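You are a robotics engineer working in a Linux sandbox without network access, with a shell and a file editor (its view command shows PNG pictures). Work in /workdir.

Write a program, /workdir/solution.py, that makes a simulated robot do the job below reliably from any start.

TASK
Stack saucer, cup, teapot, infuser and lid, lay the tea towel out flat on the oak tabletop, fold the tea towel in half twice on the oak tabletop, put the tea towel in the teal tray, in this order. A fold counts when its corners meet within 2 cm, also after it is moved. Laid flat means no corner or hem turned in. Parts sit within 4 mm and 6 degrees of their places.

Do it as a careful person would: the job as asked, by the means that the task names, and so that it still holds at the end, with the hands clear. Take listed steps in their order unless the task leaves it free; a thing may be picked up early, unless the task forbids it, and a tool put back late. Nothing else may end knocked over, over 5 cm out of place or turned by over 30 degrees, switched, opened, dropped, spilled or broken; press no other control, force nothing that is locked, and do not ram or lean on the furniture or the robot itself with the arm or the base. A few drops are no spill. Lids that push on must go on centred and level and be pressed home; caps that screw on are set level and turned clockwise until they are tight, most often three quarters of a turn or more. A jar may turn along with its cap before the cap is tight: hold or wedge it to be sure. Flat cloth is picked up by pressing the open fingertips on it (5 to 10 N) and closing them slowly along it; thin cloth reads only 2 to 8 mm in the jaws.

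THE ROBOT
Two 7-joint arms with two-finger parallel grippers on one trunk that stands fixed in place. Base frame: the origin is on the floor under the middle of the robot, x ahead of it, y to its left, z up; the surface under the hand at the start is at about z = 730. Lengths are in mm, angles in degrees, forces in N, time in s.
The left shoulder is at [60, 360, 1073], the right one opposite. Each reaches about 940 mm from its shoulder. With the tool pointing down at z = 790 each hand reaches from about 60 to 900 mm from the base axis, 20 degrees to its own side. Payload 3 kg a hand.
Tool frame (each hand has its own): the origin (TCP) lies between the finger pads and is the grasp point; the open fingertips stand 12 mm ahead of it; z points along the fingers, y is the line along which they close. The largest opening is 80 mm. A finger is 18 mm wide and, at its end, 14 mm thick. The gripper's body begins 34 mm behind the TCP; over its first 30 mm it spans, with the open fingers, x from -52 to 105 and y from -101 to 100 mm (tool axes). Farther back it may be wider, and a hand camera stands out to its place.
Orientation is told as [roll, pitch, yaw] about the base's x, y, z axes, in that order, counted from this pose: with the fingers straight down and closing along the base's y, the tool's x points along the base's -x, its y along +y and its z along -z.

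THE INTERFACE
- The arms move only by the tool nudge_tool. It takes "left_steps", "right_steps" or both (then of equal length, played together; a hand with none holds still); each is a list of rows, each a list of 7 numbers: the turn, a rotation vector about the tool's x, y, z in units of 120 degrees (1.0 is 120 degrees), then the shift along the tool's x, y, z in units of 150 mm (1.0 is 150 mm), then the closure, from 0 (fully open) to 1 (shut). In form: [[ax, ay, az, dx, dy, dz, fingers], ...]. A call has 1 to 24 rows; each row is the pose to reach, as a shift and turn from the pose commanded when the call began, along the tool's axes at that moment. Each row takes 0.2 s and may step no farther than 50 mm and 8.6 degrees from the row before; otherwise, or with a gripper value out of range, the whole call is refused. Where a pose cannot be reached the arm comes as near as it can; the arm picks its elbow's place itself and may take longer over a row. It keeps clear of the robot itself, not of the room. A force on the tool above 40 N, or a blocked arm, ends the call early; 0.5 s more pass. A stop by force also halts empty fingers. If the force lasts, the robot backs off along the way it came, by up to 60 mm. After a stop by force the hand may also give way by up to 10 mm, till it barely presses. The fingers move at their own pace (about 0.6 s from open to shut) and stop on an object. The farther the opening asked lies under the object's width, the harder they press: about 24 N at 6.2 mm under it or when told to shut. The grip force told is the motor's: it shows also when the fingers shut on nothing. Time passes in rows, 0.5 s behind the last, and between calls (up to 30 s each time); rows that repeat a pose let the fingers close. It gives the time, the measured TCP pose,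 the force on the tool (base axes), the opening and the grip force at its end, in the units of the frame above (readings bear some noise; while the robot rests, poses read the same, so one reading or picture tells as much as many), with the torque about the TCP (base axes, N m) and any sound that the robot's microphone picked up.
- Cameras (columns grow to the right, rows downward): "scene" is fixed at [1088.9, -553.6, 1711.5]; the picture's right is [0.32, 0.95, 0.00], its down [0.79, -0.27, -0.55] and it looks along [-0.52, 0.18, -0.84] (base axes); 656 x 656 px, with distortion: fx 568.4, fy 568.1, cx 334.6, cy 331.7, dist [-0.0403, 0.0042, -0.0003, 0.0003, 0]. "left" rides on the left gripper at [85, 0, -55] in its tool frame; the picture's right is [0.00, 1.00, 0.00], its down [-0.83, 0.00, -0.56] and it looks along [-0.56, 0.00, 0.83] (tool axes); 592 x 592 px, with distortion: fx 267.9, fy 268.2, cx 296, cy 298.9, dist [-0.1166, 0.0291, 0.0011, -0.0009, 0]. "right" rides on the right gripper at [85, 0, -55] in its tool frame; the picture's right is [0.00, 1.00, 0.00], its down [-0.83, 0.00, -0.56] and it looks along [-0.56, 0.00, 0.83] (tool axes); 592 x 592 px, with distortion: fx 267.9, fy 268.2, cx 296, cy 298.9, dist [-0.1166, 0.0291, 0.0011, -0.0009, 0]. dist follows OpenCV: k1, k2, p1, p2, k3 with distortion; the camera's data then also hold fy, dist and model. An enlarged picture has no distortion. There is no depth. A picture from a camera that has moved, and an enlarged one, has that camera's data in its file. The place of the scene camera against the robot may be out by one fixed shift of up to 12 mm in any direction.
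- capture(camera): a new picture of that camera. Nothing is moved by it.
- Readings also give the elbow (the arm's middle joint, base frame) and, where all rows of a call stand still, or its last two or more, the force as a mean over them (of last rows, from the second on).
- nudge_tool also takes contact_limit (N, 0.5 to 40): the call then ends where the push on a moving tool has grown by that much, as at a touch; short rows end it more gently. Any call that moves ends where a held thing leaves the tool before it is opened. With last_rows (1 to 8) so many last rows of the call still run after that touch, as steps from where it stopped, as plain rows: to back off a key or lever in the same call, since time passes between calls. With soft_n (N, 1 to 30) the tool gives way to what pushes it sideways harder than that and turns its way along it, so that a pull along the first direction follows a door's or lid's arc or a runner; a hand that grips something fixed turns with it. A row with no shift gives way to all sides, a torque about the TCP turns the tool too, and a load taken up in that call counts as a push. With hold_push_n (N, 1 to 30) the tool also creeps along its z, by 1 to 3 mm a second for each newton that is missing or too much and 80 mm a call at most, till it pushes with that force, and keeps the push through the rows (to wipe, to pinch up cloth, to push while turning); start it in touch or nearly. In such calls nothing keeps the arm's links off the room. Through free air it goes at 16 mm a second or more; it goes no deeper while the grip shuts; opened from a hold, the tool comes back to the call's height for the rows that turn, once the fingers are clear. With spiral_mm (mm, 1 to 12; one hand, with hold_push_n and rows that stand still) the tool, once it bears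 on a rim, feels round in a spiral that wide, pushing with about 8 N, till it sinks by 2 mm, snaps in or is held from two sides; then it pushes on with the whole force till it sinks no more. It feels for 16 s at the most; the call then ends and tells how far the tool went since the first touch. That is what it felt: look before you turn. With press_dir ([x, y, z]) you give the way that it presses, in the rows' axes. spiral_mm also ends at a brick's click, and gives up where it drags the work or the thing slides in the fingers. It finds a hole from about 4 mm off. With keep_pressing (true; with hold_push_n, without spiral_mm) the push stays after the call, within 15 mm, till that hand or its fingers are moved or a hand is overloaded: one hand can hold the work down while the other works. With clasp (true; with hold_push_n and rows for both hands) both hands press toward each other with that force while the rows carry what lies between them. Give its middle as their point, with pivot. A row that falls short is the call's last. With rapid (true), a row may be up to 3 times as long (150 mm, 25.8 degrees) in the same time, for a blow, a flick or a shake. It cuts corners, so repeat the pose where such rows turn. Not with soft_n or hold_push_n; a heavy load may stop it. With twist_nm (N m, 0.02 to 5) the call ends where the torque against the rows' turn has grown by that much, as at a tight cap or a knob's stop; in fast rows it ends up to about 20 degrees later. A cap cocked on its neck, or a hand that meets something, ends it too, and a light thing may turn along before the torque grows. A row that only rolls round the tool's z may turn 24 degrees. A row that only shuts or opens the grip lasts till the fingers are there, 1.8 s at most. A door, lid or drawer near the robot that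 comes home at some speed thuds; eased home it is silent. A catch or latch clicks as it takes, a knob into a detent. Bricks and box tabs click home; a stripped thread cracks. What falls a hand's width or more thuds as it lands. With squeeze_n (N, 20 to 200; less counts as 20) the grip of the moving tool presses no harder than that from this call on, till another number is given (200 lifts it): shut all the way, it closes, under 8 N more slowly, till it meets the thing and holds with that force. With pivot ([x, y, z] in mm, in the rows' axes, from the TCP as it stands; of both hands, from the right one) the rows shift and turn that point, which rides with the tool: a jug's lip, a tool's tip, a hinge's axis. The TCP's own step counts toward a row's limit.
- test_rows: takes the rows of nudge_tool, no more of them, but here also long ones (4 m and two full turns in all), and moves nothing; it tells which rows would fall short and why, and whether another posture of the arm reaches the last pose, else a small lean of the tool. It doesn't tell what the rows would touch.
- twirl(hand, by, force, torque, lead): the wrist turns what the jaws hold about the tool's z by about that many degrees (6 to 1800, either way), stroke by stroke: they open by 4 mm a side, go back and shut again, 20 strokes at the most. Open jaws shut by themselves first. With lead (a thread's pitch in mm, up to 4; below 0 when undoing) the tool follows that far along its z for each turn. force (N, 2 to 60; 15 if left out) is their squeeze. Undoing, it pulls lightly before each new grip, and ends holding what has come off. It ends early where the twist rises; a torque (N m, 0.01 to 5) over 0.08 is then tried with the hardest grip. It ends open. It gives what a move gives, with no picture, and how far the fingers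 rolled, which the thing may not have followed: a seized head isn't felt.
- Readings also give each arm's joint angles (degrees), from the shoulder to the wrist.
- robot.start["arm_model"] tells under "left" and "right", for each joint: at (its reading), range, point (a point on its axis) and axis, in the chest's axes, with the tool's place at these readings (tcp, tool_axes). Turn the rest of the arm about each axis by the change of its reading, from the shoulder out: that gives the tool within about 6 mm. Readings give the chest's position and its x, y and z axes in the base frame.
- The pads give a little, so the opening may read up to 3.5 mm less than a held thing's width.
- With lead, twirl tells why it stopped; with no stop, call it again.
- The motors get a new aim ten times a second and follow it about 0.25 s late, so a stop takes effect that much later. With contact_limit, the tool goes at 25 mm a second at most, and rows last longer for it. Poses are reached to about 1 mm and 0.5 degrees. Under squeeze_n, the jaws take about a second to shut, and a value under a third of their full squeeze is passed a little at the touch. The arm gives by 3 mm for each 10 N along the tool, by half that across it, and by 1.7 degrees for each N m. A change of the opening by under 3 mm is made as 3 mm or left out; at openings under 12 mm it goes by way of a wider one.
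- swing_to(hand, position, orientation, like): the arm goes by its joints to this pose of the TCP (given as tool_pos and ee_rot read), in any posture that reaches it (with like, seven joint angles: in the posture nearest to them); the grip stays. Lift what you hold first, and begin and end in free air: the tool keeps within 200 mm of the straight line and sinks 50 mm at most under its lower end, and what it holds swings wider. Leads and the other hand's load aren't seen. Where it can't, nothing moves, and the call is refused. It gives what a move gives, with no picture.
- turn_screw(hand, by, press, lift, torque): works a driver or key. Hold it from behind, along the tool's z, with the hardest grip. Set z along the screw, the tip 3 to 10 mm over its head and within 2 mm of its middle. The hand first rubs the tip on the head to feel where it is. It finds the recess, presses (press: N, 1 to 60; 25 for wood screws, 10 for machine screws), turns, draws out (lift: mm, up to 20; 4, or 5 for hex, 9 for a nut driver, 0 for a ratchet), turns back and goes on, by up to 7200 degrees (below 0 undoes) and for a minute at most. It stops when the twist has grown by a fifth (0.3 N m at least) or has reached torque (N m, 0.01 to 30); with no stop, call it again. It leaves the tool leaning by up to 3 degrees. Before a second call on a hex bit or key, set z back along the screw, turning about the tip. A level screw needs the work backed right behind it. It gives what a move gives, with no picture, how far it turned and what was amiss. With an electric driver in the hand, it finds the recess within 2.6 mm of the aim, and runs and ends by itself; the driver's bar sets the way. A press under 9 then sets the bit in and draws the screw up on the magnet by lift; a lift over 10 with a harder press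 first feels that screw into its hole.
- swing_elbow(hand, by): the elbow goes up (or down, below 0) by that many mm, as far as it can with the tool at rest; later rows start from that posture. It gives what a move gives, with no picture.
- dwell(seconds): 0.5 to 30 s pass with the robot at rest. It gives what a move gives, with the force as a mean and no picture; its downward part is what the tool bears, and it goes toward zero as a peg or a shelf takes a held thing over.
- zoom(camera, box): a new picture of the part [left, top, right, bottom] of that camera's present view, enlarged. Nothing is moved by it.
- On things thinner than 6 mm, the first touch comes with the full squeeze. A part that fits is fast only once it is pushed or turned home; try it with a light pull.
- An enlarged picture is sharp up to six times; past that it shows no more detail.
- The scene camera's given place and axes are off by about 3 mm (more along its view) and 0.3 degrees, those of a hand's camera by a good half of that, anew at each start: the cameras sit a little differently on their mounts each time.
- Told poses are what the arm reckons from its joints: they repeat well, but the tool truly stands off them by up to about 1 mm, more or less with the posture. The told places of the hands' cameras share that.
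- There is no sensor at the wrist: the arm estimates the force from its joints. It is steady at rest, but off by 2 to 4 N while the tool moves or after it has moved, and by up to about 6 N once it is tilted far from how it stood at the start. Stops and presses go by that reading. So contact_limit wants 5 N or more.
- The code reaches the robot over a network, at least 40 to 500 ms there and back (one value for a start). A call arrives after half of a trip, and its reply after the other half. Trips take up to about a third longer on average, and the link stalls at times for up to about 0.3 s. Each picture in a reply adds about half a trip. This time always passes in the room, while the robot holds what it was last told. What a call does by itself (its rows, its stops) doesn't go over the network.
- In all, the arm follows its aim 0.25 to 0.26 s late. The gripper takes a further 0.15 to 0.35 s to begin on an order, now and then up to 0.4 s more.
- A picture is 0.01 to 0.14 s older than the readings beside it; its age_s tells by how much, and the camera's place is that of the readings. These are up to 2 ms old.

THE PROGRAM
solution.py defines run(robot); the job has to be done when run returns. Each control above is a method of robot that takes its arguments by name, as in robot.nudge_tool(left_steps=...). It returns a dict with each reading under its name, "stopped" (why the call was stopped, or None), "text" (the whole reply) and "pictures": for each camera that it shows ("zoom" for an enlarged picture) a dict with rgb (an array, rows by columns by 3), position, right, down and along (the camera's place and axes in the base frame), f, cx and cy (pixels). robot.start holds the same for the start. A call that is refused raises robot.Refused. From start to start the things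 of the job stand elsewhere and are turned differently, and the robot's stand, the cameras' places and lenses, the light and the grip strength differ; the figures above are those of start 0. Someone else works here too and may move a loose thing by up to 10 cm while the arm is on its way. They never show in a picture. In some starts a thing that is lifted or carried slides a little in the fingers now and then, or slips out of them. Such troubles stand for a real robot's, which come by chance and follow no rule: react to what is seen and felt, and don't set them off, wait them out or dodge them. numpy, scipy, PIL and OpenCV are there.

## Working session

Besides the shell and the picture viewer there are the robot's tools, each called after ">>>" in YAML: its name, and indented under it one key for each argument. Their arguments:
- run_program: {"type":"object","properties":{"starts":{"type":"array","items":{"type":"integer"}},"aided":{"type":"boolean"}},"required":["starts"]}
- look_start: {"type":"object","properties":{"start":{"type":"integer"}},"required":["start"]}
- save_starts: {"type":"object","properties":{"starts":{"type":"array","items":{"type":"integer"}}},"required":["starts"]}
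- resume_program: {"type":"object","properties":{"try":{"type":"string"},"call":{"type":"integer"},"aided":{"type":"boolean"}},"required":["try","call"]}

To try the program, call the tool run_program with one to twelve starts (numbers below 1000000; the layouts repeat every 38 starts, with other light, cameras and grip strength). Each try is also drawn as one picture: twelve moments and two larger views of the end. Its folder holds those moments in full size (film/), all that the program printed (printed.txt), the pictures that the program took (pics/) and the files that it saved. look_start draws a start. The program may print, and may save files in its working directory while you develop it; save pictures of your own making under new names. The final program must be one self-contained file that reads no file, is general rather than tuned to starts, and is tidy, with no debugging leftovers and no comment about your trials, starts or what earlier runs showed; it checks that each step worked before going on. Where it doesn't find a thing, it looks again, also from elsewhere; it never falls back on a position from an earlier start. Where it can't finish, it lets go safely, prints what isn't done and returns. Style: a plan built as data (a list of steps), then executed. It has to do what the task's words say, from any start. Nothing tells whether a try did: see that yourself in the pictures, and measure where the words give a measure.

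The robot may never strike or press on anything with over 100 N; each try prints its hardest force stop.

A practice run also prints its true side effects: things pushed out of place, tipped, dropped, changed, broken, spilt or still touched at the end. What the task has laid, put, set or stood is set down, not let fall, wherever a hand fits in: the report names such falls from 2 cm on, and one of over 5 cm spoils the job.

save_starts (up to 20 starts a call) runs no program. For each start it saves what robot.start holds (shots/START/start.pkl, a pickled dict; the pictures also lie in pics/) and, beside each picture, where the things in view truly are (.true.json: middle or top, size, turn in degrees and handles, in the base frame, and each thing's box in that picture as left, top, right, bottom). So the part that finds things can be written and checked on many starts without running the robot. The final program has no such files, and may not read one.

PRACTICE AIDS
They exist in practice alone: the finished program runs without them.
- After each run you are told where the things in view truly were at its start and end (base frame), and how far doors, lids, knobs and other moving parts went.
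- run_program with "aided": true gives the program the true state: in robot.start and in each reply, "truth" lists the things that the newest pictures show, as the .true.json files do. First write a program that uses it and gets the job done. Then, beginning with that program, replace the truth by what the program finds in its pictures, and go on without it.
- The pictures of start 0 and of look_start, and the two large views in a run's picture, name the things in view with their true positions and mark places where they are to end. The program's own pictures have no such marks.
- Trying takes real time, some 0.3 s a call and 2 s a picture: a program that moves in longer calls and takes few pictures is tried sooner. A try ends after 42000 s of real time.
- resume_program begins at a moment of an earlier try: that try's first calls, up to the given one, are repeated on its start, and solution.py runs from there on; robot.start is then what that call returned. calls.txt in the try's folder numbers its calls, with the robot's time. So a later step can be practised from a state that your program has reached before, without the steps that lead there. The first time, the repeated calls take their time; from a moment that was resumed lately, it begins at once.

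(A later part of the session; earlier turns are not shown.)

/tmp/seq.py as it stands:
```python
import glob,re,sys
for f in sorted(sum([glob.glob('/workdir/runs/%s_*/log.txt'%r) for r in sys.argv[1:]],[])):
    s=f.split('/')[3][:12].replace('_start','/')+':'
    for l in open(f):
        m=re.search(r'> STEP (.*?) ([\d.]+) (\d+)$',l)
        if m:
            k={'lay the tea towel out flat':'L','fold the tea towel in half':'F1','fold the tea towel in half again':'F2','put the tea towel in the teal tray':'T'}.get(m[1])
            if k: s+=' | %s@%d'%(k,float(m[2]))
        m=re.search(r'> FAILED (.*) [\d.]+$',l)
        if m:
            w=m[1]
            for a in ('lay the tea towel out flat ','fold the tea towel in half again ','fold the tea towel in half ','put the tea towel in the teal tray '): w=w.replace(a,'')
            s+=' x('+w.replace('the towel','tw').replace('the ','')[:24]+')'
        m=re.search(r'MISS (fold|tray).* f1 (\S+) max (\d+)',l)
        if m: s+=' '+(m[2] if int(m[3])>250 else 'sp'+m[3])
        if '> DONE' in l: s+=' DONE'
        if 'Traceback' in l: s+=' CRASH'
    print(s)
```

>>> run_program:
  starts: [722,723,724,726,728,731,732,735,739,741,744,749]
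  aided: true

```text
start 722: the program ran to its end; ended at 776 s after 427 calls; force stops 0; side effects: none; picture: runs/124_start722/film.png
truly, at the start (base frame, mm): blue-rimmed saucer middle [385.0, -170.0, 741.0], turned -90.0 degrees; wide teacup middle [520.0, -170.0, 759.0], turned 90.0 degrees; little teapot middle [608.0, -93.0, 770.0], turned -90.0 degrees; tea infuser middle [455.0, -47.0, 758.0], turned -90.0 degrees; teapot lid middle [368.0, -47.0, 748.0], turned -90.0 degrees; tea towel middle [549.0, -422.0, 750.0], its own corners [[488.0, -400.0, 737.0], [448.0, -464.0, 731.0], [528.0, -448.0, 758.0], [670.0, -305.0, 731.0]], 26% lying open; oak tabletop top [561.0, -400.0, 730.0], turned -90.0 degrees; basket top [493.0, -701.0, 734.0], turned -92.0 degrees; wooden tea tray middle [490.0, -122.0, 737.0], turned -90.0 degrees; teal tray middle [493.0, -701.0, 747.0], turned -92.0 degrees
truly, at the end (base frame, mm): blue-rimmed saucer middle [385.0, -170.0, 741.0], turned -90.0 degrees; wide teacup middle [520.0, -170.0, 759.0], turned 90.0 degrees; little teapot middle [608.0, -93.0, 770.0], turned -90.0 degrees; tea infuser middle [455.0, -47.0, 758.0], turned -90.0 degrees; teapot lid middle [368.0, -47.0, 748.0], turned -90.0 degrees; tea towel middle [492.0, -692.0, 738.0], its own corners [[399.0, -623.0, 736.0], [398.0, -629.0, 736.0], [396.0, -631.0, 735.0], [403.0, -618.0, 737.0]], 26% lying open; oak tabletop top [561.0, -400.0, 730.0], turned -90.0 degrees; basket top [493.0, -701.0, 734.0], turned -92.0 degrees; teal tray middle [493.0, -701.0, 747.0], turned -92.0 degrees
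truly, parts that move: coffee mill drawer slides from 0 (shut) to 70 (open) mm: -0 at the start, -0 to -0 on the way, -0 at the end
Could not lay the tea towel out flat: no hand gets to where it could look from
Could not lay the tea towel out flat: no place was found to hang the towel
Could not lay the tea towel out flat: no place was found to hang the towel
Not done: lay the tea towel out flat
Not done: fold the tea towel in half
Not done: fold the tea towel in half again
Not done: put the tea towel in the teal tray

start 723: the program ran to its end; ended at 581 s after 323 calls; force stops 0; side effects: none; picture: runs/124_start723/film.png
truly, at the start (base frame, mm): blue-rimmed saucer middle [531.0, 170.0, 741.0], turned -88.0 degrees; wide teacup middle [665.0, 174.0, 759.0], turned 92.0 degrees; little teapot middle [751.0, 253.0, 770.0], turned -88.0 degrees; tea infuser middle [597.0, 295.0, 758.0], turned -88.0 degrees; teapot lid middle [510.0, 292.0, 748.0], turned -88.0 degrees; tea towel middle [680.0, -69.0, 749.0], its own corners [[616.0, -49.0, 731.0], [600.0, -128.0, 740.0], [612.0, -90.0, 790.0], [763.0, 44.0, 731.0]], 27% lying open; oak tabletop top [711.0, -50.0, 730.0], turned -90.0 degrees; basket top [643.0, -353.0, 734.0], turned -91.0 degrees; wooden tea tray middle [634.0, 221.0, 737.0], turned -88.0 degrees; teal tray middle [643.0, -353.0, 747.0], turned -91.0 degrees
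truly, at the end (base frame, mm): blue-rimmed saucer middle [531.0, 170.0, 741.0], turned -88.0 degrees; wide teacup middle [665.0, 174.0, 759.0], turned 92.0 degrees; little teapot middle [751.0, 253.0, 770.0], turned -88.0 degrees; tea infuser middle [597.0, 295.0, 758.0], turned -88.0 degrees; teapot lid middle [510.0, 292.0, 748.0], turned -88.0 degrees; tea towel middle [608.0, -89.0, 752.0], its own corners [[652.0, -89.0, 731.0], [638.0, -142.0, 734.0], [661.0, -146.0, 738.0], [662.0, -112.0, 731.0]], 16% lying open; oak tabletop top [711.0, -50.0, 730.0], turned -90.0 degrees; basket top [643.0, -353.0, 734.0], turned -91.0 degrees
truly, parts that move: coffee mill drawer slides from 0 (shut) to 70 (open) mm: -0 at the start, -0 to -0 on the way, -0 at the end; coffee mill crank turns from 0 (shut) to 360 (open) degrees: -0 at the start, -0 to -0 on the way, -0 at the end
Could not lay the tea towel out flat: the towel did not open on the table
Could not lay the tea towel out flat: the towel's next corner did not show
Could not fold the tea towel in half again: the towel slipped out of the fingers
Could not lay the tea towel out flat: the hanging towel was not seen
Could not lay the tea towel out flat: the hanging towel was not seen
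Could not lay the tea towel out flat: the lower end of the hanging towel was not found
Not done: lay the tea towel out flat
Not done: fold the tea towel in half
Not done: fold the tea towel in half again
Not done: put the tea towel in the teal tray

start 724: the program ran to its end; ended at 724 s after 443 calls; force stops 0; side effects: none; picture: runs/124_start724/film.png
truly, at the start (base frame, mm): blue-rimmed saucer middle [357.0, 117.0, 741.0], turned -45.0 degrees; wide teacup middle [453.0, 212.0, 759.0], turned 135.0 degrees; little teapot middle [461.0, 328.0, 770.0], turned -45.0 degrees; tea infuser middle [320.0, 253.0, 758.0], turned -45.0 degrees; teapot lid middle [258.0, 192.0, 748.0], turned -45.0 degrees; tea towel middle [583.0, 57.0, 748.0], its own corners [[528.0, 14.0, 734.0], [580.0, -61.0, 749.0], [606.0, 34.0, 790.0], [547.0, 201.0, 731.0]], 24% lying open; oak tabletop top [644.0, 78.0, 730.0], turned -45.0 degrees; basket top [783.0, -198.0, 734.0], turned -43.0 degrees; teal tray middle [783.0, -198.0, 747.0], turned -43.0 degrees; coffee mill drawer middle [776.0, 554.0, 944.0], slid to -0.0 (shut 0.0, open 70.0); coffee mill middle [757.0, 573.0, 982.0], turned 45.0 degrees; coffee mill crank middle [797.0, 614.0, 1088.0], turned to -0.0 degrees (shut 0.0, open 360.0); wooden tea tray middle [397.0, 225.0, 737.0], turned -45.0 degrees; pepper mill middle [559.0, 714.0, 960.0], turned 45.0 degrees; sponge middle [919.0, 594.0, 916.0], turned -145.0 degrees
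truly, at the end (base frame, mm): blue-rimmed saucer middle [357.0, 117.0, 741.0], turned -45.0 degrees; wide teacup middle [453.0, 212.0, 759.0], turned 135.0 degrees; little teapot middle [461.0, 328.0, 770.0], turned -45.0 degrees; tea infuser middle [320.0, 253.0, 758.0], turned -45.0 degrees; teapot lid middle [258.0, 192.0, 748.0], turned -45.0 degrees; tea towel middle [625.0, -17.0, 735.0], its own corners [[511.0, -8.0, 731.0], [511.0, -5.0, 734.0], [515.0, 5.0, 736.0], [516.0, 7.0, 731.0]], 26% lying open; oak tabletop top [644.0, 78.0, 730.0], turned -45.0 degrees; basket top [783.0, -198.0, 734.0], turned -43.0 degrees; pepper mill middle [559.0, 714.0, 960.0], turned 45.0 degrees
truly, parts that move: coffee mill drawer slides from 0 (shut) to 70 (open) mm: -0 at the start, -0 to -0 on the way, -0 at the end; coffee mill crank turns from 0 (shut) to 360 (open) degrees: -0 at the start, -0 to -0 on the way, -0 at the end
Could not put the tea towel in the teal tray: the packet was not gripped
Could not fold the tea towel in half again: the towel's edges do not meet
Not done: lay the tea towel out flat
Not done: fold the tea towel in half
Not done: fold the tea towel in half again
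Not done: put the tea towel in the teal tray

start 726: the program ran to its end; ended at 594 s after 361 calls; force stops 0; side effects: none; picture: runs/124_start726/film.png
truly, at the start (base frame, mm): blue-rimmed saucer middle [435.0, -170.0, 741.0], turned -90.0 degrees; wide teacup middle [570.0, -170.0, 759.0], turned 90.0 degrees; little teapot middle [658.0, -93.0, 770.0], turned -90.0 degrees; tea infuser middle [505.0, -47.0, 758.0], turned -90.0 degrees; teapot lid middle [418.0, -47.0, 748.0], turned -90.0 degrees; tea towel middle [592.0, -403.0, 752.0], its own corners [[519.0, -380.0, 735.0], [491.0, -449.0, 731.0], [581.0, -465.0, 762.0], [677.0, -289.0, 731.0]], 21% lying open; oak tabletop top [611.0, -400.0, 730.0], turned -90.0 degrees; basket top [490.0, -695.0, 734.0], turned -95.0 degrees; wooden tea tray middle [540.0, -122.0, 737.0], turned -90.0 degrees; teal tray middle [490.0, -695.0, 747.0], turned -95.0 degrees
truly, at the end (base frame, mm): blue-rimmed saucer middle [435.0, -170.0, 741.0], turned -90.0 degrees; wide teacup middle [570.0, -170.0, 759.0], turned 90.0 degrees; little teapot middle [658.0, -93.0, 770.0], turned -90.0 degrees; tea infuser middle [505.0, -47.0, 758.0], turned -90.0 degrees; teapot lid middle [418.0, -47.0, 748.0], turned -90.0 degrees; tea towel middle [535.0, -386.0, 731.0], its own corners [[334.0, -250.0, 738.0], [338.0, -521.0, 731.0], [734.0, -524.0, 733.0], [717.0, -262.0, 753.0]], 100% lying open; oak tabletop top [611.0, -400.0, 730.0], turned -90.0 degrees; basket top [490.0, -695.0, 734.0], turned -95.0 degrees; teal tray middle [490.0, -695.0, 747.0], turned -95.0 degrees
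truly, parts that move: coffee mill drawer slides from 0 (shut) to 70 (open) mm: -0 at the start, -0 to -0 on the way, -0 at the end
Could not lay the tea towel out flat: the hanging corner was not gripped
Could not lay the tea towel out flat: the hanging corner was not gripped
Could not lay the tea towel out flat: the hanging corner was not gripped
Could not lay the tea towel out flat: the towel's next corner did not show
Could not lay the tea towel out flat: a corner or hem of the towel is turned in
Could not lay the tea towel out flat: a corner or hem of the towel is turned in
Not done: lay the tea towel out flat
Not done: fold the tea towel in half
Not done: fold the tea towel in half again
Not done: put the tea towel in the teal tray

start 728: the program ran to its end; ended at 919 s after 505 calls; force stops 0; side effects: none; picture: runs/124_start728/film.png
truly, at the start (base frame, mm): blue-rimmed saucer middle [434.0, 172.0, 741.0], turned -89.0 degrees; wide teacup middle [569.0, 175.0, 759.0], turned 91.0 degrees; little teapot middle [655.0, 253.0, 770.0], turned -89.0 degrees; tea infuser middle [501.0, 297.0, 758.0], turned -89.0 degrees; teapot lid middle [414.0, 295.0, 748.0], turned -89.0 degrees; tea towel middle [521.0, -57.0, 752.0], its own corners [[472.0, -56.0, 740.0], [448.0, -133.0, 733.0], [526.0, -87.0, 789.0], [573.0, 68.0, 731.0]], 25% lying open; oak tabletop top [611.0, -50.0, 730.0], turned -90.0 degrees; basket top [524.0, -345.0, 734.0], turned -85.0 degrees; teal tray middle [524.0, -345.0, 747.0], turned -85.0 degrees; wooden tea tray middle [538.0, 222.0, 737.0], turned -89.0 degrees
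truly, at the end (base frame, mm): blue-rimmed saucer middle [434.0, 172.0, 741.0], turned -89.0 degrees; wide teacup middle [569.0, 175.0, 759.0], turned 91.0 degrees; little teapot middle [655.0, 253.0, 770.0], turned -89.0 degrees; tea infuser middle [501.0, 297.0, 758.0], turned -89.0 degrees; teapot lid middle [414.0, 295.0, 748.0], turned -89.0 degrees; tea towel middle [656.0, -88.0, 735.0], its own corners [[587.0, -179.0, 739.0], [605.0, -186.0, 731.0], [587.0, -181.0, 731.0], [585.0, -177.0, 731.0]], 26% lying open; oak tabletop top [611.0, -50.0, 730.0], turned -90.0 degrees; basket top [524.0, -345.0, 734.0], turned -85.0 degrees
truly, parts that move: coffee mill drawer slides from 0 (shut) to 70 (open) mm: -0 at the start, -0 to -0 on the way, -0 at the end; coffee mill crank turns from 0 (shut) to 360 (open) degrees: -0 at the start, -0 to -0 on the way, -0 at the end
Could not lay the tea towel out flat: the towel's next corner did not show
Could not lay the tea towel out flat: the hanging towel was not seen
Not done: put the tea towel in the teal tray

start 731: the program ran to its end; ended at 1112 s after 559 calls; force stops 0; side effects: none; picture: runs/124_start731/film.png
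truly, at the start (base frame, mm): blue-rimmed saucer middle [392.0, 81.0, 741.0], turned -45.0 degrees; wide teacup middle [488.0, 177.0, 759.0], turned 135.0 degrees; little teapot middle [496.0, 293.0, 770.0], turned -45.0 degrees; tea infuser middle [355.0, 218.0, 758.0], turned -45.0 degrees; teapot lid middle [293.0, 156.0, 748.0], turned -45.0 degrees; tea towel middle [660.0, 25.0, 748.0], its own corners [[592.0, -4.0, 736.0], [619.0, -82.0, 735.0], [700.0, -25.0, 761.0], [654.0, 120.0, 731.0]], 24% lying open; oak tabletop top [680.0, 43.0, 730.0], turned -45.0 degrees; basket top [825.0, -234.0, 734.0], turned -44.0 degrees; coffee mill drawer middle [811.0, 518.0, 944.0], slid to -0.0 (shut 0.0, open 70.0); coffee mill middle [792.0, 537.0, 982.0], turned 45.0 degrees; wooden tea tray middle [433.0, 190.0, 737.0], turned -45.0 degrees; teal tray middle [825.0, -234.0, 747.0], turned -44.0 degrees
truly, at the end (base frame, mm): blue-rimmed saucer middle [392.0, 81.0, 741.0], turned -45.0 degrees; wide teacup middle [488.0, 177.0, 759.0], turned 135.0 degrees; little teapot middle [496.0, 293.0, 770.0], turned -45.0 degrees; tea infuser middle [355.0, 218.0, 758.0], turned -45.0 degrees; teapot lid middle [293.0, 156.0, 748.0], turned -45.0 degrees; tea towel middle [622.0, -105.0, 736.0], its own corners [[692.0, -20.0, 731.0], [696.0, -19.0, 734.0], [676.0, -4.0, 731.0], [665.0, -7.0, 731.0]], 28% lying open; oak tabletop top [680.0, 43.0, 730.0], turned -45.0 degrees; basket top [825.0, -234.0, 734.0], turned -44.0 degrees
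truly, parts that move: coffee mill drawer slides from 0 (shut) to 70 (open) mm: -0 at the start, -0 to -0 on the way, -0 at the end
Could not fold the tea towel in half again: the towel's edges do not meet
Could not fold the tea towel in half again: a layer of the towel lies out of line
Could not fold the tea towel in half again: the towel's edges do not meet
Not done: lay the tea towel out flat
Not done: fold the tea towel in half
Not done: fold the tea towel in half again
Not done: put the tea towel in the teal tray

start 732: the program ran to its end; ended at 781 s after 423 calls; force stops 0; side effects: none; picture: runs/124_start732/film.png
truly, at the start (base frame, mm): blue-rimmed saucer middle [357.0, 187.0, 741.0], turned -45.0 degrees; wide teacup middle [453.0, 283.0, 759.0], turned 135.0 degrees; little teapot middle [461.0, 399.0, 770.0], turned -45.0 degrees; tea infuser middle [320.0, 324.0, 758.0], turned -45.0 degrees; teapot lid middle [258.0, 262.0, 748.0], turned -45.0 degrees; tea towel middle [641.0, 135.0, 752.0], its own corners [[585.0, 94.0, 731.0], [625.0, 25.0, 737.0], [662.0, 91.0, 767.0], [613.0, 272.0, 731.0]], 21% lying open; oak tabletop top [644.0, 149.0, 730.0], turned -45.0 degrees; basket top [824.0, -87.0, 734.0], turned -44.0 degrees; wooden tea tray middle [397.0, 296.0, 737.0], turned -45.0 degrees; coffee mill middle [757.0, 643.0, 982.0], turned 45.0 degrees; coffee mill drawer middle [776.0, 624.0, 944.0], slid to -0.0 (shut 0.0, open 70.0); teal tray middle [824.0, -87.0, 747.0], turned -44.0 degrees
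truly, at the end (base frame, mm): blue-rimmed saucer middle [357.0, 187.0, 741.0], turned -45.0 degrees; wide teacup middle [453.0, 283.0, 759.0], turned 135.0 degrees; little teapot middle [461.0, 399.0, 770.0], turned -45.0 degrees; tea infuser middle [320.0, 324.0, 758.0], turned -45.0 degrees; teapot lid middle [258.0, 262.0, 748.0], turned -45.0 degrees; tea towel middle [830.0, -79.0, 738.0], its own corners [[716.0, -86.0, 737.0], [716.0, -86.0, 735.0], [722.0, -99.0, 735.0], [726.0, -91.0, 740.0]], 26% lying open; oak tabletop top [644.0, 149.0, 730.0], turned -45.0 degrees; basket top [824.0, -87.0, 734.0], turned -44.0 degrees
truly, parts that move: coffee mill drawer slides from 0 (shut) to 70 (open) mm: -0 at the start, -0 to -0 on the way, -0 at the end
Could not lay the tea towel out flat: a corner or hem of the towel is turned in
Could not lay the tea towel out flat: the towel did not open on the table
Could not lay the tea towel out flat: a corner or hem of the towel is turned in
Not done: lay the tea towel out flat
Not done: fold the tea towel in half
Not done: fold the tea towel in half again
Not done: put the tea towel in the teal tray

start 735: the program ran to its end; ended at 622 s after 366 calls; force stops 0; side effects: none; picture: runs/124_start735/film.png
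truly, at the start (base frame, mm): blue-rimmed saucer middle [395.0, 85.0, 741.0], turned -47.0 degrees; wide teacup middle [493.0, 178.0, 759.0], turned 133.0 degrees; little teapot middle [504.0, 293.0, 770.0], turned -47.0 degrees; tea infuser middle [361.0, 222.0, 758.0], turned -47.0 degrees; teapot lid middle [298.0, 162.0, 748.0], turned -47.0 degrees; tea towel middle [634.0, -14.0, 753.0], its own corners [[576.0, -29.0, 733.0], [574.0, -109.0, 735.0], [661.0, -44.0, 778.0], [636.0, 133.0, 731.0]], 25% lying open; oak tabletop top [680.0, 43.0, 730.0], turned -45.0 degrees; basket top [823.0, -226.0, 734.0], turned -43.0 degrees; wooden tea tray middle [438.0, 192.0, 737.0], turned -47.0 degrees; coffee mill middle [792.0, 537.0, 982.0], turned 45.0 degrees; pepper mill middle [594.0, 679.0, 960.0], turned 45.0 degrees
truly, at the end (base frame, mm): blue-rimmed saucer middle [395.0, 85.0, 741.0], turned -47.0 degrees; wide teacup middle [493.0, 178.0, 759.0], turned 133.0 degrees; little teapot middle [504.0, 293.0, 770.0], turned -47.0 degrees; tea infuser middle [361.0, 222.0, 758.0], turned -47.0 degrees; teapot lid middle [298.0, 162.0, 748.0], turned -47.0 degrees; tea towel middle [574.0, -157.0, 749.0], its own corners [[650.0, -156.0, 732.0], [639.0, -131.0, 733.0], [688.0, -177.0, 739.0], [596.0, -208.0, 731.0]], 19% lying open
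truly, parts that move: pepper mill crank turns from 0 (shut) to 360 (open) degrees: 0 at the start, 0 to 0 on the way, 0 at the end; coffee mill drawer slides from 0 (shut) to 70 (open) mm: -0 at the start, -0 to -0 on the way, -0 at the end; coffee mill crank turns from 0 (shut) to 360 (open) degrees: -0 at the start, -0 to -0 on the way, -0 at the end
Could not fold the tea towel in half again: the hands did not get through with the towel
Could not lay the tea towel out flat: the towel slipped out of the fingers
Could not lay the tea towel out flat: the lower end of the hanging towel was not found
Could not lay the tea towel out flat: the lower end of the hanging towel was not found
Could not lay the tea towel out flat: the towel slipped out of the fingers
Could not lay the tea towel out flat: the hanging towel was not seen
Not done: lay the tea towel out flat
Not done: fold the tea towel in half
Not done: fold the tea towel in half again
Not done: put the tea towel in the teal tray

start 739: the program ran to its end; ended at 929 s after 453 calls; force stops 0; side effects: none; picture: runs/124_start739/film.png
truly, at the start (base frame, mm): blue-rimmed saucer middle [490.0, 217.0, 741.0], turned -87.0 degrees; wide teacup middle [624.0, 225.0, 759.0], turned 93.0 degrees; little teapot middle [708.0, 306.0, 770.0], turned -87.0 degrees; tea infuser middle [553.0, 344.0, 758.0], turned -87.0 degrees; teapot lid middle [466.0, 339.0, 748.0], turned -87.0 degrees; tea towel middle [598.0, 4.0, 752.0], its own corners [[520.0, 17.0, 731.0], [499.0, -44.0, 732.0], [646.0, -2.0, 774.0], [730.0, 98.0, 731.0]], 27% lying open; oak tabletop top [661.0, 0.0, 730.0], turned -90.0 degrees; basket top [623.0, -301.0, 734.0], turned -92.0 degrees; teal tray middle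 [623.0, -301.0, 747.0], turned -92.0 degrees; wooden tea tray middle [592.0, 271.0, 737.0], turned -87.0 degrees
truly, at the end (base frame, mm): blue-rimmed saucer middle [490.0, 217.0, 741.0], turned -87.0 degrees; wide teacup middle [624.0, 225.0, 759.0], turned 93.0 degrees; little teapot middle [708.0, 306.0, 770.0], turned -87.0 degrees; tea infuser middle [553.0, 344.0, 758.0], turned -87.0 degrees; teapot lid middle [466.0, 339.0, 748.0], turned -87.0 degrees; tea towel middle [689.0, -75.0, 734.0], its own corners [[621.0, -164.0, 738.0], [621.0, -168.0, 733.0], [630.0, -167.0, 731.0], [626.0, -171.0, 737.0]], 26% lying open; oak tabletop top [661.0, 0.0, 730.0], turned -90.0 degrees; basket top [623.0, -301.0, 734.0], turned -92.0 degrees
truly, parts that move: coffee mill drawer slides from 0 (shut) to 70 (open) mm: -0 at the start, -0 to -0 on the way, -0 at the end
Not done: put the tea towel in the teal tray

start 741: the program ran to its end; ended at 790 s after 491 calls; force stops 0; side effects: none; picture: runs/124_start741/film.png
truly, at the start (base frame, mm): blue-rimmed saucer middle [437.0, 164.0, 741.0], turned -87.0 degrees; wide teacup middle [572.0, 172.0, 759.0], turned 93.0 degrees; little teapot middle [655.0, 253.0, 770.0], turned -87.0 degrees; tea infuser middle [499.0, 291.0, 758.0], turned -87.0 degrees; teapot lid middle [413.0, 285.0, 748.0], turned -87.0 degrees; tea towel middle [628.0, -46.0, 749.0], its own corners [[557.0, -26.0, 731.0], [539.0, -110.0, 731.0], [588.0, -102.0, 775.0], [679.0, 67.0, 731.0]], 23% lying open; oak tabletop top [611.0, -50.0, 730.0], turned -90.0 degrees; basket top [524.0, -347.0, 734.0], turned -95.0 degrees; wooden tea tray middle [539.0, 218.0, 737.0], turned -87.0 degrees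; teal tray middle [524.0, -347.0, 747.0], turned -95.0 degrees
truly, at the end (base frame, mm): blue-rimmed saucer middle [437.0, 164.0, 741.0], turned -87.0 degrees; wide teacup middle [572.0, 172.0, 759.0], turned 93.0 degrees; little teapot middle [655.0, 253.0, 770.0], turned -87.0 degrees; tea infuser middle [499.0, 291.0, 758.0], turned -87.0 degrees; teapot lid middle [413.0, 285.0, 748.0], turned -87.0 degrees; tea towel middle [524.0, -343.0, 738.0], its own corners [[428.0, -289.0, 736.0], [434.0, -273.0, 738.0], [435.0, -272.0, 737.0], [435.0, -272.0, 735.0]], 26% lying open; oak tabletop top [611.0, -50.0, 730.0], turned -90.0 degrees; basket top [524.0, -347.0, 734.0], turned -95.0 degrees
truly, parts that move: coffee mill drawer slides from 0 (shut) to 70 (open) mm: -0 at the start, -0 to -0 on the way, -0 at the end
Could not fold the tea towel in half: the towel's edges do not meet
Could not lay the tea towel out flat: the towel did not hang open
Not done: lay the tea towel out flat
Not done: fold the tea towel in half
Not done: fold the tea towel in half again
Not done: put the tea towel in the teal tray

start 744: the program ran to its end; ended at 800 s after 489 calls; force stops 0; side effects: none; picture: runs/124_start744/film.png
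truly, at the start (base frame, mm): blue-rimmed saucer middle [392.0, 81.0, 741.0], turned -45.0 degrees; wide teacup middle [488.0, 177.0, 759.0], turned 135.0 degrees; little teapot middle [496.0, 293.0, 770.0], turned -45.0 degrees; tea infuser middle [355.0, 218.0, 758.0], turned -45.0 degrees; teapot lid middle [293.0, 156.0, 748.0], turned -45.0 degrees; tea towel middle [618.0, -22.0, 746.0], its own corners [[554.0, -25.0, 731.0], [550.0, -114.0, 731.0], [626.0, -53.0, 793.0], [622.0, 109.0, 731.0]], 27% lying open; oak tabletop top [680.0, 43.0, 730.0], turned -45.0 degrees; basket top [845.0, -197.0, 734.0], turned -44.0 degrees; wooden tea tray middle [433.0, 190.0, 737.0], turned -45.0 degrees; coffee mill middle [792.0, 537.0, 982.0], turned 45.0 degrees; pepper mill middle [594.0, 679.0, 960.0], turned 45.0 degrees; teal tray middle [845.0, -197.0, 747.0], turned -44.0 degrees; sponge middle [955.0, 559.0, 916.0], turned -145.0 degrees
truly, at the end (base frame, mm): blue-rimmed saucer middle [392.0, 81.0, 741.0], turned -45.0 degrees; wide teacup middle [488.0, 177.0, 759.0], turned 135.0 degrees; little teapot middle [496.0, 293.0, 770.0], turned -45.0 degrees; tea infuser middle [355.0, 218.0, 758.0], turned -45.0 degrees; teapot lid middle [293.0, 156.0, 748.0], turned -45.0 degrees; tea towel middle [679.0, -29.0, 734.0], its own corners [[696.0, 89.0, 734.0], [697.0, 83.0, 733.0], [700.0, 82.0, 731.0], [717.0, 76.0, 737.0]], 27% lying open; oak tabletop top [680.0, 43.0, 730.0], turned -45.0 degrees; basket top [845.0, -197.0, 734.0], turned -44.0 degrees; pepper mill middle [594.0, 679.0, 960.0], turned 45.0 degrees; pepper mill crank middle [619.0, 704.0, 1044.0], turned to 0.0 degrees (shut 0.0, open 360.0)
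truly, parts that move: pepper mill crank turns from 0 (shut) to 360 (open) degrees: 0 at the start, 0 to 0 on the way, 0 at the end; coffee mill drawer slides from 0 (shut) to 70 (open) mm: -0 at the start, -0 to -0 on the way, -0 at the end; coffee mill crank turns from 0 (shut) to 360 (open) degrees: -0 at the start, -0 to -0 on the way, -0 at the end
Could not fold the tea towel in half again: a layer of the towel lies out of line
Could not put the tea towel in the teal tray: a layer of the towel lies out of line
Not done: lay the tea towel out flat
Not done: fold the tea towel in half
Not done: fold the tea towel in half again
Not done: put the tea towel in the teal tray

start 749: the program ran to its end; ended at 991 s after 569 calls; force stops 1, the hardest at 52 N; side effects: none; picture: runs/124_start749/film.png
truly, at the start (base frame, mm): blue-rimmed saucer middle [335.0, 180.0, 741.0], turned -90.0 degrees; wide teacup middle [470.0, 180.0, 759.0], turned 90.0 degrees; little teapot middle [558.0, 257.0, 770.0], turned -90.0 degrees; tea infuser middle [405.0, 303.0, 758.0], turned -90.0 degrees; teapot lid middle [318.0, 303.0, 748.0], turned -90.0 degrees; tea towel middle [477.0, -72.0, 749.0], its own corners [[406.0, -37.0, 731.0], [362.0, -98.0, 731.0], [437.0, -107.0, 774.0], [536.0, 9.0, 752.0]], 23% lying open; oak tabletop top [511.0, -50.0, 730.0], turned -90.0 degrees; basket top [438.0, -351.0, 734.0], turned -89.0 degrees; wooden tea tray middle [440.0, 228.0, 737.0], turned -90.0 degrees; teal tray middle [438.0, -351.0, 747.0], turned -89.0 degrees; coffee mill middle [940.0, 220.0, 982.0], turned 0.0 degrees; coffee mill drawer middle [940.0, 193.0, 944.0], slid to -0.0 (shut 0.0, open 70.0); pepper mill middle [900.0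, 460.0, 960.0], turned 0.0 degrees; coffee mill crank middle [998.0, 220.0, 1088.0], turned to -0.0 degrees (shut 0.0, open 360.0); lock cover middle [730.0, -228.0, 623.0], turned -90.0 degrees
truly, at the end (base frame, mm): blue-rimmed saucer middle [335.0, 180.0, 741.0], turned -90.0 degrees; wide teacup middle [470.0, 180.0, 759.0], turned 90.0 degrees; little teapot middle [558.0, 257.0, 770.0], turned -90.0 degrees; tea infuser middle [405.0, 303.0, 758.0], turned -90.0 degrees; teapot lid middle [318.0, 303.0, 748.0], turned -90.0 degrees; tea towel middle [547.0, -135.0, 734.0], its own corners [[491.0, -233.0, 733.0], [513.0, -234.0, 735.0], [481.0, -231.0, 737.0], [483.0, -230.0, 733.0]], 27% lying open; oak tabletop top [511.0, -50.0, 730.0], turned -90.0 degrees; basket top [438.0, -351.0, 734.0], turned -89.0 degrees
truly, parts that move: coffee mill drawer slides from 0 (shut) to 70 (open) mm: -0 at the start, -0 to -0 on the way, -0 at the end; coffee mill crank turns from 0 (shut) to 360 (open) degrees: -0 at the start, -0 to -0 on the way, -0 at the end
Could not lay the tea towel out flat: the towel slipped out of the fingers
Could not fold the tea towel in half: the towel's edges do not meet
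Could not lay the tea towel out flat: the towel's next corner did not show
Not done: put the tea towel in the teal tray
```

```bash
cd /workdir; python /tmp/seq.py 124 | cut -c1-420; for f in runs/124_*/log.txt; do echo "== ${f:14:3}"; grep -a "> swept\|> scoop\|> lifted\|> carried\|> edge -\?[0-9]" $f | sed 's/TRUE.*//; s/^   > //' | tr '\n' '|'; echo; done
```

```text
124/722: | L@16 x(no hand gets to where it) | L@204 x(no place was found to ha) | L@212 x(no place was found to ha) | L@212 | F1@514 [6,7] | F2@586 sp11 | T@698 sp14 sp14 DONE | L@767
124/723: | L@17 x(tw did not open on table) | L@165 x(tw's next corner did not) | L@217 | F1@323 [14,16] | F2@381 x(tw slipped out of finger) | L@446 x(hanging towel was not se) | L@516 x(hanging towel was not se) | L@533 x(lower end of hanging tow) | L@558
124/724: | L@14 | F1@196 [7,5] | F2@255 sp13 | T@314 sp13 sp14 sp14 x(packet was not gripped) | L@428 | F1@606 [7,7] | F2@660 sp15 x(tw's edges do not meet) | L@719
124/726: | L@15 x(hanging corner was not g) | L@120 x(hanging corner was not g) | L@181 x(hanging corner was not g) | L@211 x(tw's next corner did not) | L@305 x(a corner or hem of tw is) | L@503 x(a corner or hem of tw is) | L@591
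124/728: | L@17 x(tw's next corner did not) | L@120 | F1@307 [4,9] | F2@357 sp13 | T@445 sp13 sp13 DONE | L@523 x(hanging towel was not se) | L@564 | F1@713 [12,17] | F2@768 sp21 | T@911
124/731: | L@17 | F1@209 [9,9] | F2@272 sp171 x(tw's edges do not meet) | L@383 | F1@534 [10,10] | F2@602 sp22 x(a layer of tw lies out o) | L@669 | F1@828 [7,6] | F2@894 sp33 x(tw's edges do not meet) | L@1104
124/732: | L@21 x(a corner or hem of tw is) | L@178 x(tw did not open on table) | L@243 x(a corner or hem of tw is) | L@386 | F1@486 [10,3] | F2@537 sp24 | T@598 sp24 sp22 sp14 sp14 DONE | L@769
124/735: | L@14 | F1@208 [7,9] | F2@267 x(hands did not get throug) | L@313 x(tw slipped out of finger) | L@402 x(lower end of hanging tow) | L@430 x(lower end of hanging tow) | L@454 x(tw slipped out of finger) | L@493 x(hanging towel was not se) | L@596
124/739: | L@22 | F1@226 [6,4] | F2@291 sp14 | T@398 sp16 sp16 DONE | L@467 | F1@749 [6,3] | F2@812 sp11 | T@919
124/741: | L@15 | F1@140 [17,16] x(tw's edges do not meet) | L@190 x(tw did not hang open) | L@343 | F1@484 [7,4] | F2@538 sp19 | T@721 sp18 sp18 DONE | L@783
124/744: | L@14 | F1@191 [4,3] | F2@250 sp21 x(a layer of tw lies out o) | L@356 | F1@541 [12,10] | F2@598 sp24 | T@699 sp24 sp24 x(a layer of tw lies out o) | L@789
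124/749: | L@16 x(tw slipped out of finger) | L@153 | F1@292 [11,8] x(tw's edges do not meet) | L@335 x(tw's next corner did not) | L@446 | F1@652 [9,11] | F2@704 sp32 | T@984
== 722
edge -0.23|swept 11.20 2.50|scoop 5.00 19.20 |lifted 5.00 18.90|carried 5.00 19.10|
== 723

== 724
edge 0.03|swept 12.30 0.00|scoop 1.30 0.10 |edge -1.94|swept 22.00 0.10|scoop 4.40 14.20 |lifted 2.60 4.00|edge -0.79|swept 12.10 1.00|scoop 3.50 11.30 |lifted 2.00 39.40|
== 726

== 728
edge 0.07|swept 12.10 0.00|scoop 5.80 12.30 |lifted 5.80 13.10|carried 5.60 12.40|
== 731

== 732
edge 0.13|swept 11.50 0.10|scoop 2.00 0.00 |edge -0.55|swept 11.00 1.90|scoop 4.20 13.50 |lifted 1.90 42.40|edge -1.45|swept 11.00 0.80|scoop 4.80 15.00 |lifted 4.80 14.80|carried 4.70 15.00|
== 735

== 739
edge -0.48|swept 11.50 0.00|scoop 5.30 15.20 |lifted 5.30 15.90|carried 5.30 15.40|
== 741
edge -0.28|swept 12.20 2.00|scoop 5.00 15.60 |lifted 4.90 15.10|carried 4.90 14.80|
== 744
edge 1.10|swept 10.10 1.70|scoop 2.00 0.10 |edge 0.38|swept 11.60 0.10|scoop 2.00 0.10 |
== 749
```

```bash
cd /workdir; for s in 722 723 724 728 731 732 735 739 741 744 749; do echo "== $s L$((s%38))"; awk '/STEP fold the tea towel in half again/{f=1} /STEP (put|lay)/{f=0} f' runs/124_start$s/log.txt | python -c "
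import sys,re
s=''
for l in sys.stdin:
    if '> STEP' in l: s+='\n '
    m=re.search(r'> tilt (\d+)\S* (\w+)',l)
    if m: s+=' '+m[1]+m[2][0]
    m=re.search(r'> pinch (\S+) \(\((\S+) \S+\) \((\S+) ',l)
    if m: s+=':%s%.1f,%.1f'%('P' if float(m[1])<1 else 'T',float(m[2]),float(m[3]))
    m=re.search(r'MISS (pinched|fold) (\S+) f1 (\S+) max (\d+)',l)
    if m: s+=' '+m[2]+(' sp'+m[4] if m[1]=='fold' else '')
    m=re.search(r'> fold .*?\] .*?\] \S+ (\[.*) TRUE',l)
    if m: s+=' | '+m[1].replace(', ',',')
print(s.strip('\n'))"; done; for s in 723 735; do echo == $s; awk '/MISS pinched/{n++} n==2' runs/124_start$s/log.txt | head -34 | grep -av "test_rows\|zoom\|capture" | sed 's/ q\[[^]]*\]//g; s/real=[0-9]*//' | cut -c1-260; done
```

```text
== 722 L0
  22e:T3.3,3.6 [[-121,-1,1],[117,1,1],[122,1,3],[-117,-2,2]] | [141.6,199.3] [7.0,3.6,1.8,2.9] 4.93 b [6.8,2.9,1.9,2.4] r 19.72 [[-6,1,2],[5,0,3],[5,-1,1],[-4,0,4]] sp11
== 723 L1
  35t:T3.4,7.3 [[-122,2,4],[110,-7,2],[126,-1,4],[-114,6,1]]
== 724 L2
  48e:T3.3,3.5 [[119,-1,9],[-116,1,3],[-121,1,1],[118,0,4]] | [144.9,200.1] [3.8,5.3,5.7,1.2] 3.55 b [3.6,5.4,4.8,2.2] r 27.66 [[6,4,1],[2,-1,8],[-6,-3,3],[-2,1,1]] sp13
  48e:T3.3,6.4 [[119,2,3],[-117,-5,1],[-119,-2,2],[116,4,8]] | [144.3,197.7] [5.2,5.0,15.7,3.7] 10.85 b [4.3,7.8,13.0,3.0] r 27.33 [[-7,-4,1],[-5,-2,4],[5,2,6],[7,3,1]] sp15
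== 728 L6
  22e:T4.1,4.9 [[121,-3,3],[-121,-1,1],[-118,7,1],[118,-2,1]] | [141.7,200.7] [6.9,2.7,5.1,4.4] 4.58 b [6.0,4.1,5.8,2.3] r 24.60 [[4,-3,1],[-4,-2,4],[-4,7,4],[3,-1,2]] sp13
  22e:T4.0,2.3 22e:T4.5,3.8 [[-107,7,6],[97,-5,3],[117,-9,3],[-107,7,1]] | [141.8,200.9] [5.9,4.7,2.5,4.1] 3.91 b [6.2,4.0,2.8,3.6] r 24.24 [[-4,2,9],[14,-5,1],[-4,0,1],[-6,4,1]] sp21
== 731 L9
  48e:T2.4,3.9 48e:T3.0,4.2 [[-109,6,12],[121,-3,4],[109,-4,1],[-121,1,3]] | [182.3,205.1] [33.1,44.5,5.6,1.7] 40.40 b [23.1,inf,5.4,2.9] r 131.25 [[49,78,7],[19,55,1],[-36,-59,1],[-32,-74,7]] sp171
  48e:T3.9,3.3 [[114,-6,8],[-106,8,3],[-121,4,1],[112,-5,1]] | [145.9,204.0] [8.2,8.8,5.2,7.8] 6.96 b [7.1,10.4,4.9,4.1] r 21.98 [[-2,-2,1],[14,7,4],[-7,-2,3],[-5,-4,2]] sp22
  48e:T2.4,3.9 35e:T12.9,3.9 48e:P11.7,3.9 35t:T3.6,3.9 [[112,-6,6],[-105,8,2],[-119,2,1],[111,-4,1]] | [151.4,200.9] [14.2,14.5,5.3,3.3] 11.46 b [11.3,15.7,3.6,2.8] r 29.83 [[11,5,1],[13,9,4],[-10,-1,1],[-13,-12,1]] sp33
== 732 L10
  35e:T3.5,4.7 [[-123,2,1],[109,-3,1],[111,-3,3],[-97,4,3]] | [147.6,200.3] [6.7,5.0,5.5,5.9] 4.69 b [8.1,5.4,4.5,3.9] r 29.18 [[-6,0,4],[-8,-2,3],[-2,0,1],[16,2,7]] sp24
== 735 L13
  48e:T3.8,4.3 [[123,1,2],[-120,3,2],[-123,0,1],[120,-3,1]]
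== 739 L17
  35e:T3.9,4.8 [[118,1,3],[-119,-1,3],[-121,1,2],[121,-1,1]] | [143.2,202.3] [5.3,3.9,5.0,6.1] 4.30 b [5.3,3.7,6.4,4.1] r 21.00 [[7,0,1],[-3,0,7],[-7,3,4],[4,-2,3]] sp14
  35e:T3.7,5.1 [[-120,4,3],[121,-1,1],[119,-1,3],[-120,-1,4]] | [143.8,199.6] [5.6,5.3,3.0,5.5] 3.96 b [6.0,4.8,4.0,4.6] r 21.57 [[-4,3,8],[-3,-1,3],[5,1,1],[2,-3,7]] sp11
== 741 L19
  22e:T3.2,2.2 22e:T3.8,2.3 22e:P5.9,8.3 [[112,-2,2],[-118,2,3],[-116,1,1],[121,0,1]] | [144.0,203.4] [8.1,4.8,4.7,4.1] 5.60 b [8.9,4.8,3.6,3.1] r 23.49 [[12,-6,3],[-3,1,4],[-4,3,3],[-5,3,1]] sp19
== 744 L22
  22e:T2.3,4.6 22e:T4.1,7.2 [[112,0,1],[-118,-3,4],[-108,4,3],[115,0,3]] | [145.0,201.6] [9.3,10.5,3.4,7.4] 6.99 b [8.4,12.3,4.9,4.5] r 34.74 [[-5,-3,2],[-6,-5,10],[11,8,6],[0,0,1]] sp21
  22e:T2.3,4.1 22e:T3.8,8.1 [[-121,3,1],[111,-6,1],[116,-4,3],[-106,6,4]] | [146.3,201.3] [7.3,6.1,5.6,6.5] 6.27 b [7.3,8.5,5.6,3.9] r 24.47 [[-9,0,4],[-4,-5,3],[-1,-2,1],[14,7,7]] sp24
== 749 L27
  35t:T2.4,4.1 48e:T8.1,13.2 48e:P6.2,13.5 48e:T7.6,7.0 [[117,-4,4],[-106,1,2],[-125,6,1],[114,-3,1]] | [146.0,199.7] [4.4,8.1,6.0,4.6] 6.52 b [7.5,5.8,3.9,3.7] r 32.60 [[-1,-1,3],[21,-3,5],[-11,1,7],[-9,2,3]] sp32
== 723
   > MISS pinched [[-122,2,4],[110,-7,2],[126,-1,4],[-114,6,1]] f1 [10,17] max 248 top 28 w [3.4, 7.3] t 437.6
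#244 nudge_tool L[21] [694.8, -44.7, 851.6] [0.0, -6.6, -164.9] F[1.4, 1.5, 0.4] w3.4/28 R[21] [543.3, -84.6, 851.2] [-0.3, -9.8, 15.1] F[-0.2, -0.8, -2.4] w0.0/14 t=439.1  STOP stopped in row 4 (right hand): the held thing left the tool; the commanded pose is
#245 nudge_tool L[21] [626.7, -62.8, 830.0] [-33.5, -10.5, -72.2] F[0.6, 2.5, 1.7] w3.4/28 R[21] [666.7, -213.9, 829.9] [33.1, -8.8, 102.2] F[-1.7, 0.9, 0.9] w0.0/15 t=443.9  
#246 nudge_tool L[6] [734.5, -34.1, 756.9] [-12.5, -17.0, -73.6] F[2.9, 0.3, 4.0] w3.4/27 R[6] [774.3, -185.8, 757.5] [8.8, -9.2, 104.3] F[-0.1, 1.1, -0.2] w0.0/15 t=446.4  
   > convey TRUE[[-146,-63,1],[-16,-62,1],[-26,-48,1],[-145,-53,1]] 0.2
   > FAILED fold the tea towel in half again the towel slipped out of the fingers 446.40
   > STEP lay the tea towel out flat 446.40 1639
#247 nudge_tool R[1] [774.3, -185.8, 757.6] [8.8, -9.2, 104.3] F[-0.14, 1.05, -0.23] w80.0/0 t=447.8  
#248 nudge_tool R[4] [773.6, -185.5, 844.6] [8.8, -9.2, 104.3] F[0.0, 0.1, -0.7] w80.0/0 t=449.1  
#250 nudge_tool R[21] [284.9, -628.3, 1090.4] [-0.2, 0.0, -50.1] F[0.1, 0.9, -1.9] w80.0/0 t=454.0  
#251 swing_elbow    left hand out of reach, approached as far as the arm can: row 1
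#252 swing_elbow    right hand out of reach, approached as far as the arm can: row 1
   > choose set the towel down 3.88 43.70 0 ((l [-160.0, -20.0, 35.0] -14))
#254 nudge_tool L[21] [704.1, -69.9, 1059.9] [-1.4, -3.9, -15.2] F[2.2, 0.4, 1.9] w3.3/27 t=461.0  
#255 nudge_tool L[10] [554.6, -69.1, 764.4] [0.0, -0.1, -15.0] F[2.7, 2.8, 0.5] w3.3/27 t=463.6  
#256 nudge_tool L[1] [554.4, -68.9, 763.9] [0.0, 0.0, -15.2] F[2.7, 3.04, 1.15] w79.8/0 t=465.4  
#257 nudge_tool L[4] [554.1, -69.1, 852.4] [0.0, -0.1, -15.2] F[1.8, 1.3, 0.6] w79.8/0 t=466.9  
#259 nudge_tool L[13] [667.5, -10.4, 1081.6] [0.0, 16.9, 60.1] F[0.3, 2.0, 1.6] w79.8/0 t=470.3  
   > TRUE[[-61,-45,1],[-4,-15,1],[-26,9,1],[-51,-22,1]] 0.16 outline(15% sure 1.00)
#262 nudge_tool L[21] [284.9, 628.0, 1090.6] [-0.1, 0.1, 50.2] F[2.9, 3.8, -0.4] w79.8/0 t=477.3  
   > reach 0 35.83 ((r [-133.2, -51.1] 56.10 0.08))
#264 nudge_tool R[18] [581.2, -99.6, 804.1] [-0.2, 0.1, 55.7] F[0.4, 0.0, -0.6] w42.0/0 t=481.7  
#265 nudge_tool R[4] [581.4, -99.7, 750.0] [-0.3, 0.0, 55.7] F[-0.4, 0.8, 2.2] w41.9/0 t=483.1  
#266 nudge_tool R[13] [582.8, -100.1, 748.0] [-0.1, -0.3, 55.6] F[0.69, -1.04, 8.54] w15.6/6 t=488.4  
#267 nudge_tool R[1] [582.8, -100.1, 748.0] [-0.1, -0.3, 55.6] F[1.37, -1.69, 10.35] w15.6/7 t=489.2  
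#268 nudge_tool R[2] [581.8, -99.8, 750.4] [0.1, -0.1, 55.6] F[1.1, -0.8, -0.3] w14.5/0 t=490.9  STOP stopped in row 2 (right hand): the held thing left the tool; the commanded pose is now the measured one
#269 nudge_tool R[1] [581.7, -99.7, 750.9] [0.1, -0.2, 55.7] F[1.17, -0.88, -0.43] w13.7/0 t=492.1  
#270 nudge_tool R[5] [582.8, -99.8, 751.1] [0.1, -0.2, 55.7] F[0.91, -0.07, 1.19] w6.9/12 t=499.1  
   > pinch 14.00 ((6.90 11.70)) TRUE[[-63,-44,1],[-6,-24,1],[-27,15,3],[-51,-22,1]] 0.15
   > station right 0 27.36 [-160.0, -100.0, 390.0]
#272 nudge_tool R[21] [559.2, -138.3, 1474.0] [-17.2, -7.5, 89.4] F[0.6, 0.0, -2.1] w3.9/27 t=504.2  
#273 nudge_tool R[3] [554.4, -147.2, 1575.6] [-38.5, -11.2, 99.6] F[1.6, -1.2, -2.5] w3.8/27 t=505.4  
   > convey TRUE[[-131,-39,693],[-97,-41,720],[-112,-7,707],[-129,-16,709]] 0.12
== 735
   > MISS pinched [[123,1,2],[-120,3,2],[-123,0,1],[120,-3,1]] f1 [5,4] max 245 top 26 w [3.8, 4.3] t 303.0
#166 nudge_tool L[21] [451.5, -172.0, 870.6] [-48.0, -8.6, -41.3] F[1.3, 1.3, 0.9] w3.6/16 R[21] [562.6, -283.2, 869.8] [48.5, -8.6, 130.8] F[-1.2, 2.4, 0.5] w3.8/20 t=308.0  
#167 nudge_tool L[15] [613.1, -12.4, 804.9] [-46.9, -8.3, -41.4] F[4.2, -2.2, -0.4] w3.6/15 R[15] [722.5, -124.1, 804.5] [31.3, 15.7, 138.7] F[-3.6, 4.2, -1.3] w3.8/20 t=313.2  STOP stopped in row 12 (right hand): the arm was blocked; the commanded pose is now
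   > convey TRUE[[-184,25,1],[-179,23,6],[-193,16,5],[-188,21,4]] 0.19
   > FAILED fold the tea towel in half again the hands did not get through with the towel 313.20
   > STEP lay the tea towel out flat 313.20 986
#168 nudge_tool L[1] [611.6, -12.0, 804.8] [-46.7, -8.5, -41.6] F[2.25, 0.1, -0.02] w79.9/0 t=314.6   the left forearm leant on something, up to 9 N stops so far: 1
#169 nudge_tool L[4] [612.2, -11.8, 805.6] [-46.7, -8.5, -41.6] F[1.6, 0.4, 0.5] w79.9/0 t=315.5  STOP stopped in row 2 (right hand): the arm was blocked (arm near the other arm); the commanded pose is now the measured one left hand out of reach, approached as
#170 swing_elbow    left hand out of reach, approached as far as the arm can: row 1 the left forearm leant on something, up to 6 N stops so far: 2
#171 swing_elbow    right hand out of reach, approached as far as the arm can: row 1 the left forearm leant on something, up to 4 N stops so far: 2
#173 nudge_tool L[6] [546.8, 101.3, 865.4] [-0.1, -0.2, -45.5] F[0.3, 0.3, -0.5] w79.9/0 t=319.7   stops so far: 2
#175 nudge_tool L[18] [284.4, 627.8, 1090.4] [-0.2, -0.2, 49.9] F[2.6, 0.6, -0.9] w79.9/0 t=324.0   stops so far: 2
#176 swing_to L[0] [285.1, 628.3, 1090.0] [-0.1, -0.1, 49.8] F[1.4, 0.3, -0.2] w79.9/0 t=325.5   stops so far: 2
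#177 swing_elbow    left hand out of reach, approached as far as the arm can: row 1 stops so far: 2
#178 swing_elbow    right hand out of reach, approached as far as the arm can: row 1 stops so far: 2
   > choose set the towel down 2.66 69.00 0 ((r [-160.0, -19.0, 35.0] 89))
#180 nudge_tool R[21] [691.2, 26.4, 1088.4] [-2.5, 0.8, 134.2] F[-1.2, -0.2, -0.6] w3.6/20 t=333.8   stops so far: 2
#181 nudge_tool R[11] [584.1, -81.3, 765.2] [-0.1, 0.0, 134.2] F[-0.9, 0.0, 0.7] w3.6/20 t=336.6   stops so far: 2
#182 nudge_tool R[1] [584.2, -81.4, 765.3] [-0.1, 0.0, 134.2] F[-0.77, -0.25, 0.16] w79.7/0 t=338.3   stops so far: 2
#183 nudge_tool R[4] [583.8, -81.3, 853.5] [0.0, 0.0, 134.2] F[-1.5, -1.6, -0.4] w79.7/0 t=339.7   stops so far: 2
#185 nudge_tool R[9] [588.4, 19.0, 1082.6] [0.0, 17.2, 139.9] F[-0.3, 1.3, -1.0] w79.7/0 t=342.4   stops so far: 2
   > TRUE[[-80,49,5],[-109,48,1],[-102,20,1],[-80,37,1]] 0.14 outline(10% sure 1.00)
#188 nudge_tool R[21] [360.1, -595.7, 1089.3] [-0.8, -2.3, -26.5] F[1.0, 0.0, -1.3] w79.7/0 t=349.3   stops so far: 2
#189 nudge_tool R[4] [285.8, -628.3, 1090.6] [0.0, -0.2, -50.1] F[0.4, 0.5, -0.6] w79.7/0 t=350.7   stops so far: 2
   > reach 0 45.07 ((l [-103.8, -35.6] -56.85 0.08))
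#191 nudge_tool L[21] [636.2, -51.7, 983.6] [0.1, 0.2, -11.9] F[1.3, -0.3, 0.7] w42.0/0 t=356.0   stops so far: 2
#192 nudge_tool L[5] [635.9, -51.7, 803.3] [0.0, 0.1, -11.9] F[0.4, 0.1, 1.3] w42.0/0 t=357.6   stops so far: 2
#193 nudge_tool L[4] [635.8, -51.4, 748.6] [0.1, 0.1, -11.9] F[1.4, 1.1, 1.7] w42.0/0 t=359.0   stops so far: 2
#194 nudge_tool L[13] [637.5, -51.9, 745.5] [-0.1, -0.1, -11.7] F[1.4, 1.89, 7.71] w14.6/3 t=362.6   stops so far: 2
#195 nudge_tool L[1] [637.5, -51.9, 745.5] [-0.1, -0.1, -11.7] F[0.9, 2.32, 10.13] w14.6/4 t=363.4   stops so far: 2
#196 nudge_tool L[2] [635.4, -51.3, 746.7] [-0.3, 0.1, -11.8] F[1.7, 0.9, 1.6] w13.4/1 t=364.4  STOP stopped in row 2 (left hand): the held thing left the tool; the commanded pose is now the measured one stops so far: 2
#197 nudge_tool L[1] [635.4, -51.2, 747.0] [-0.3, 0.1, -11.7] F[1.59, 0.89, 1.21] w13.4/0 t=365.3   stops so far: 2
#198 nudge_tool L[5] [637.2, -52.1, 747.6] [-0.3, 0.1, -11.7] F[1.43, 0.16, 0.2] w4.5/20 t=367.7   stops so far: 2
```

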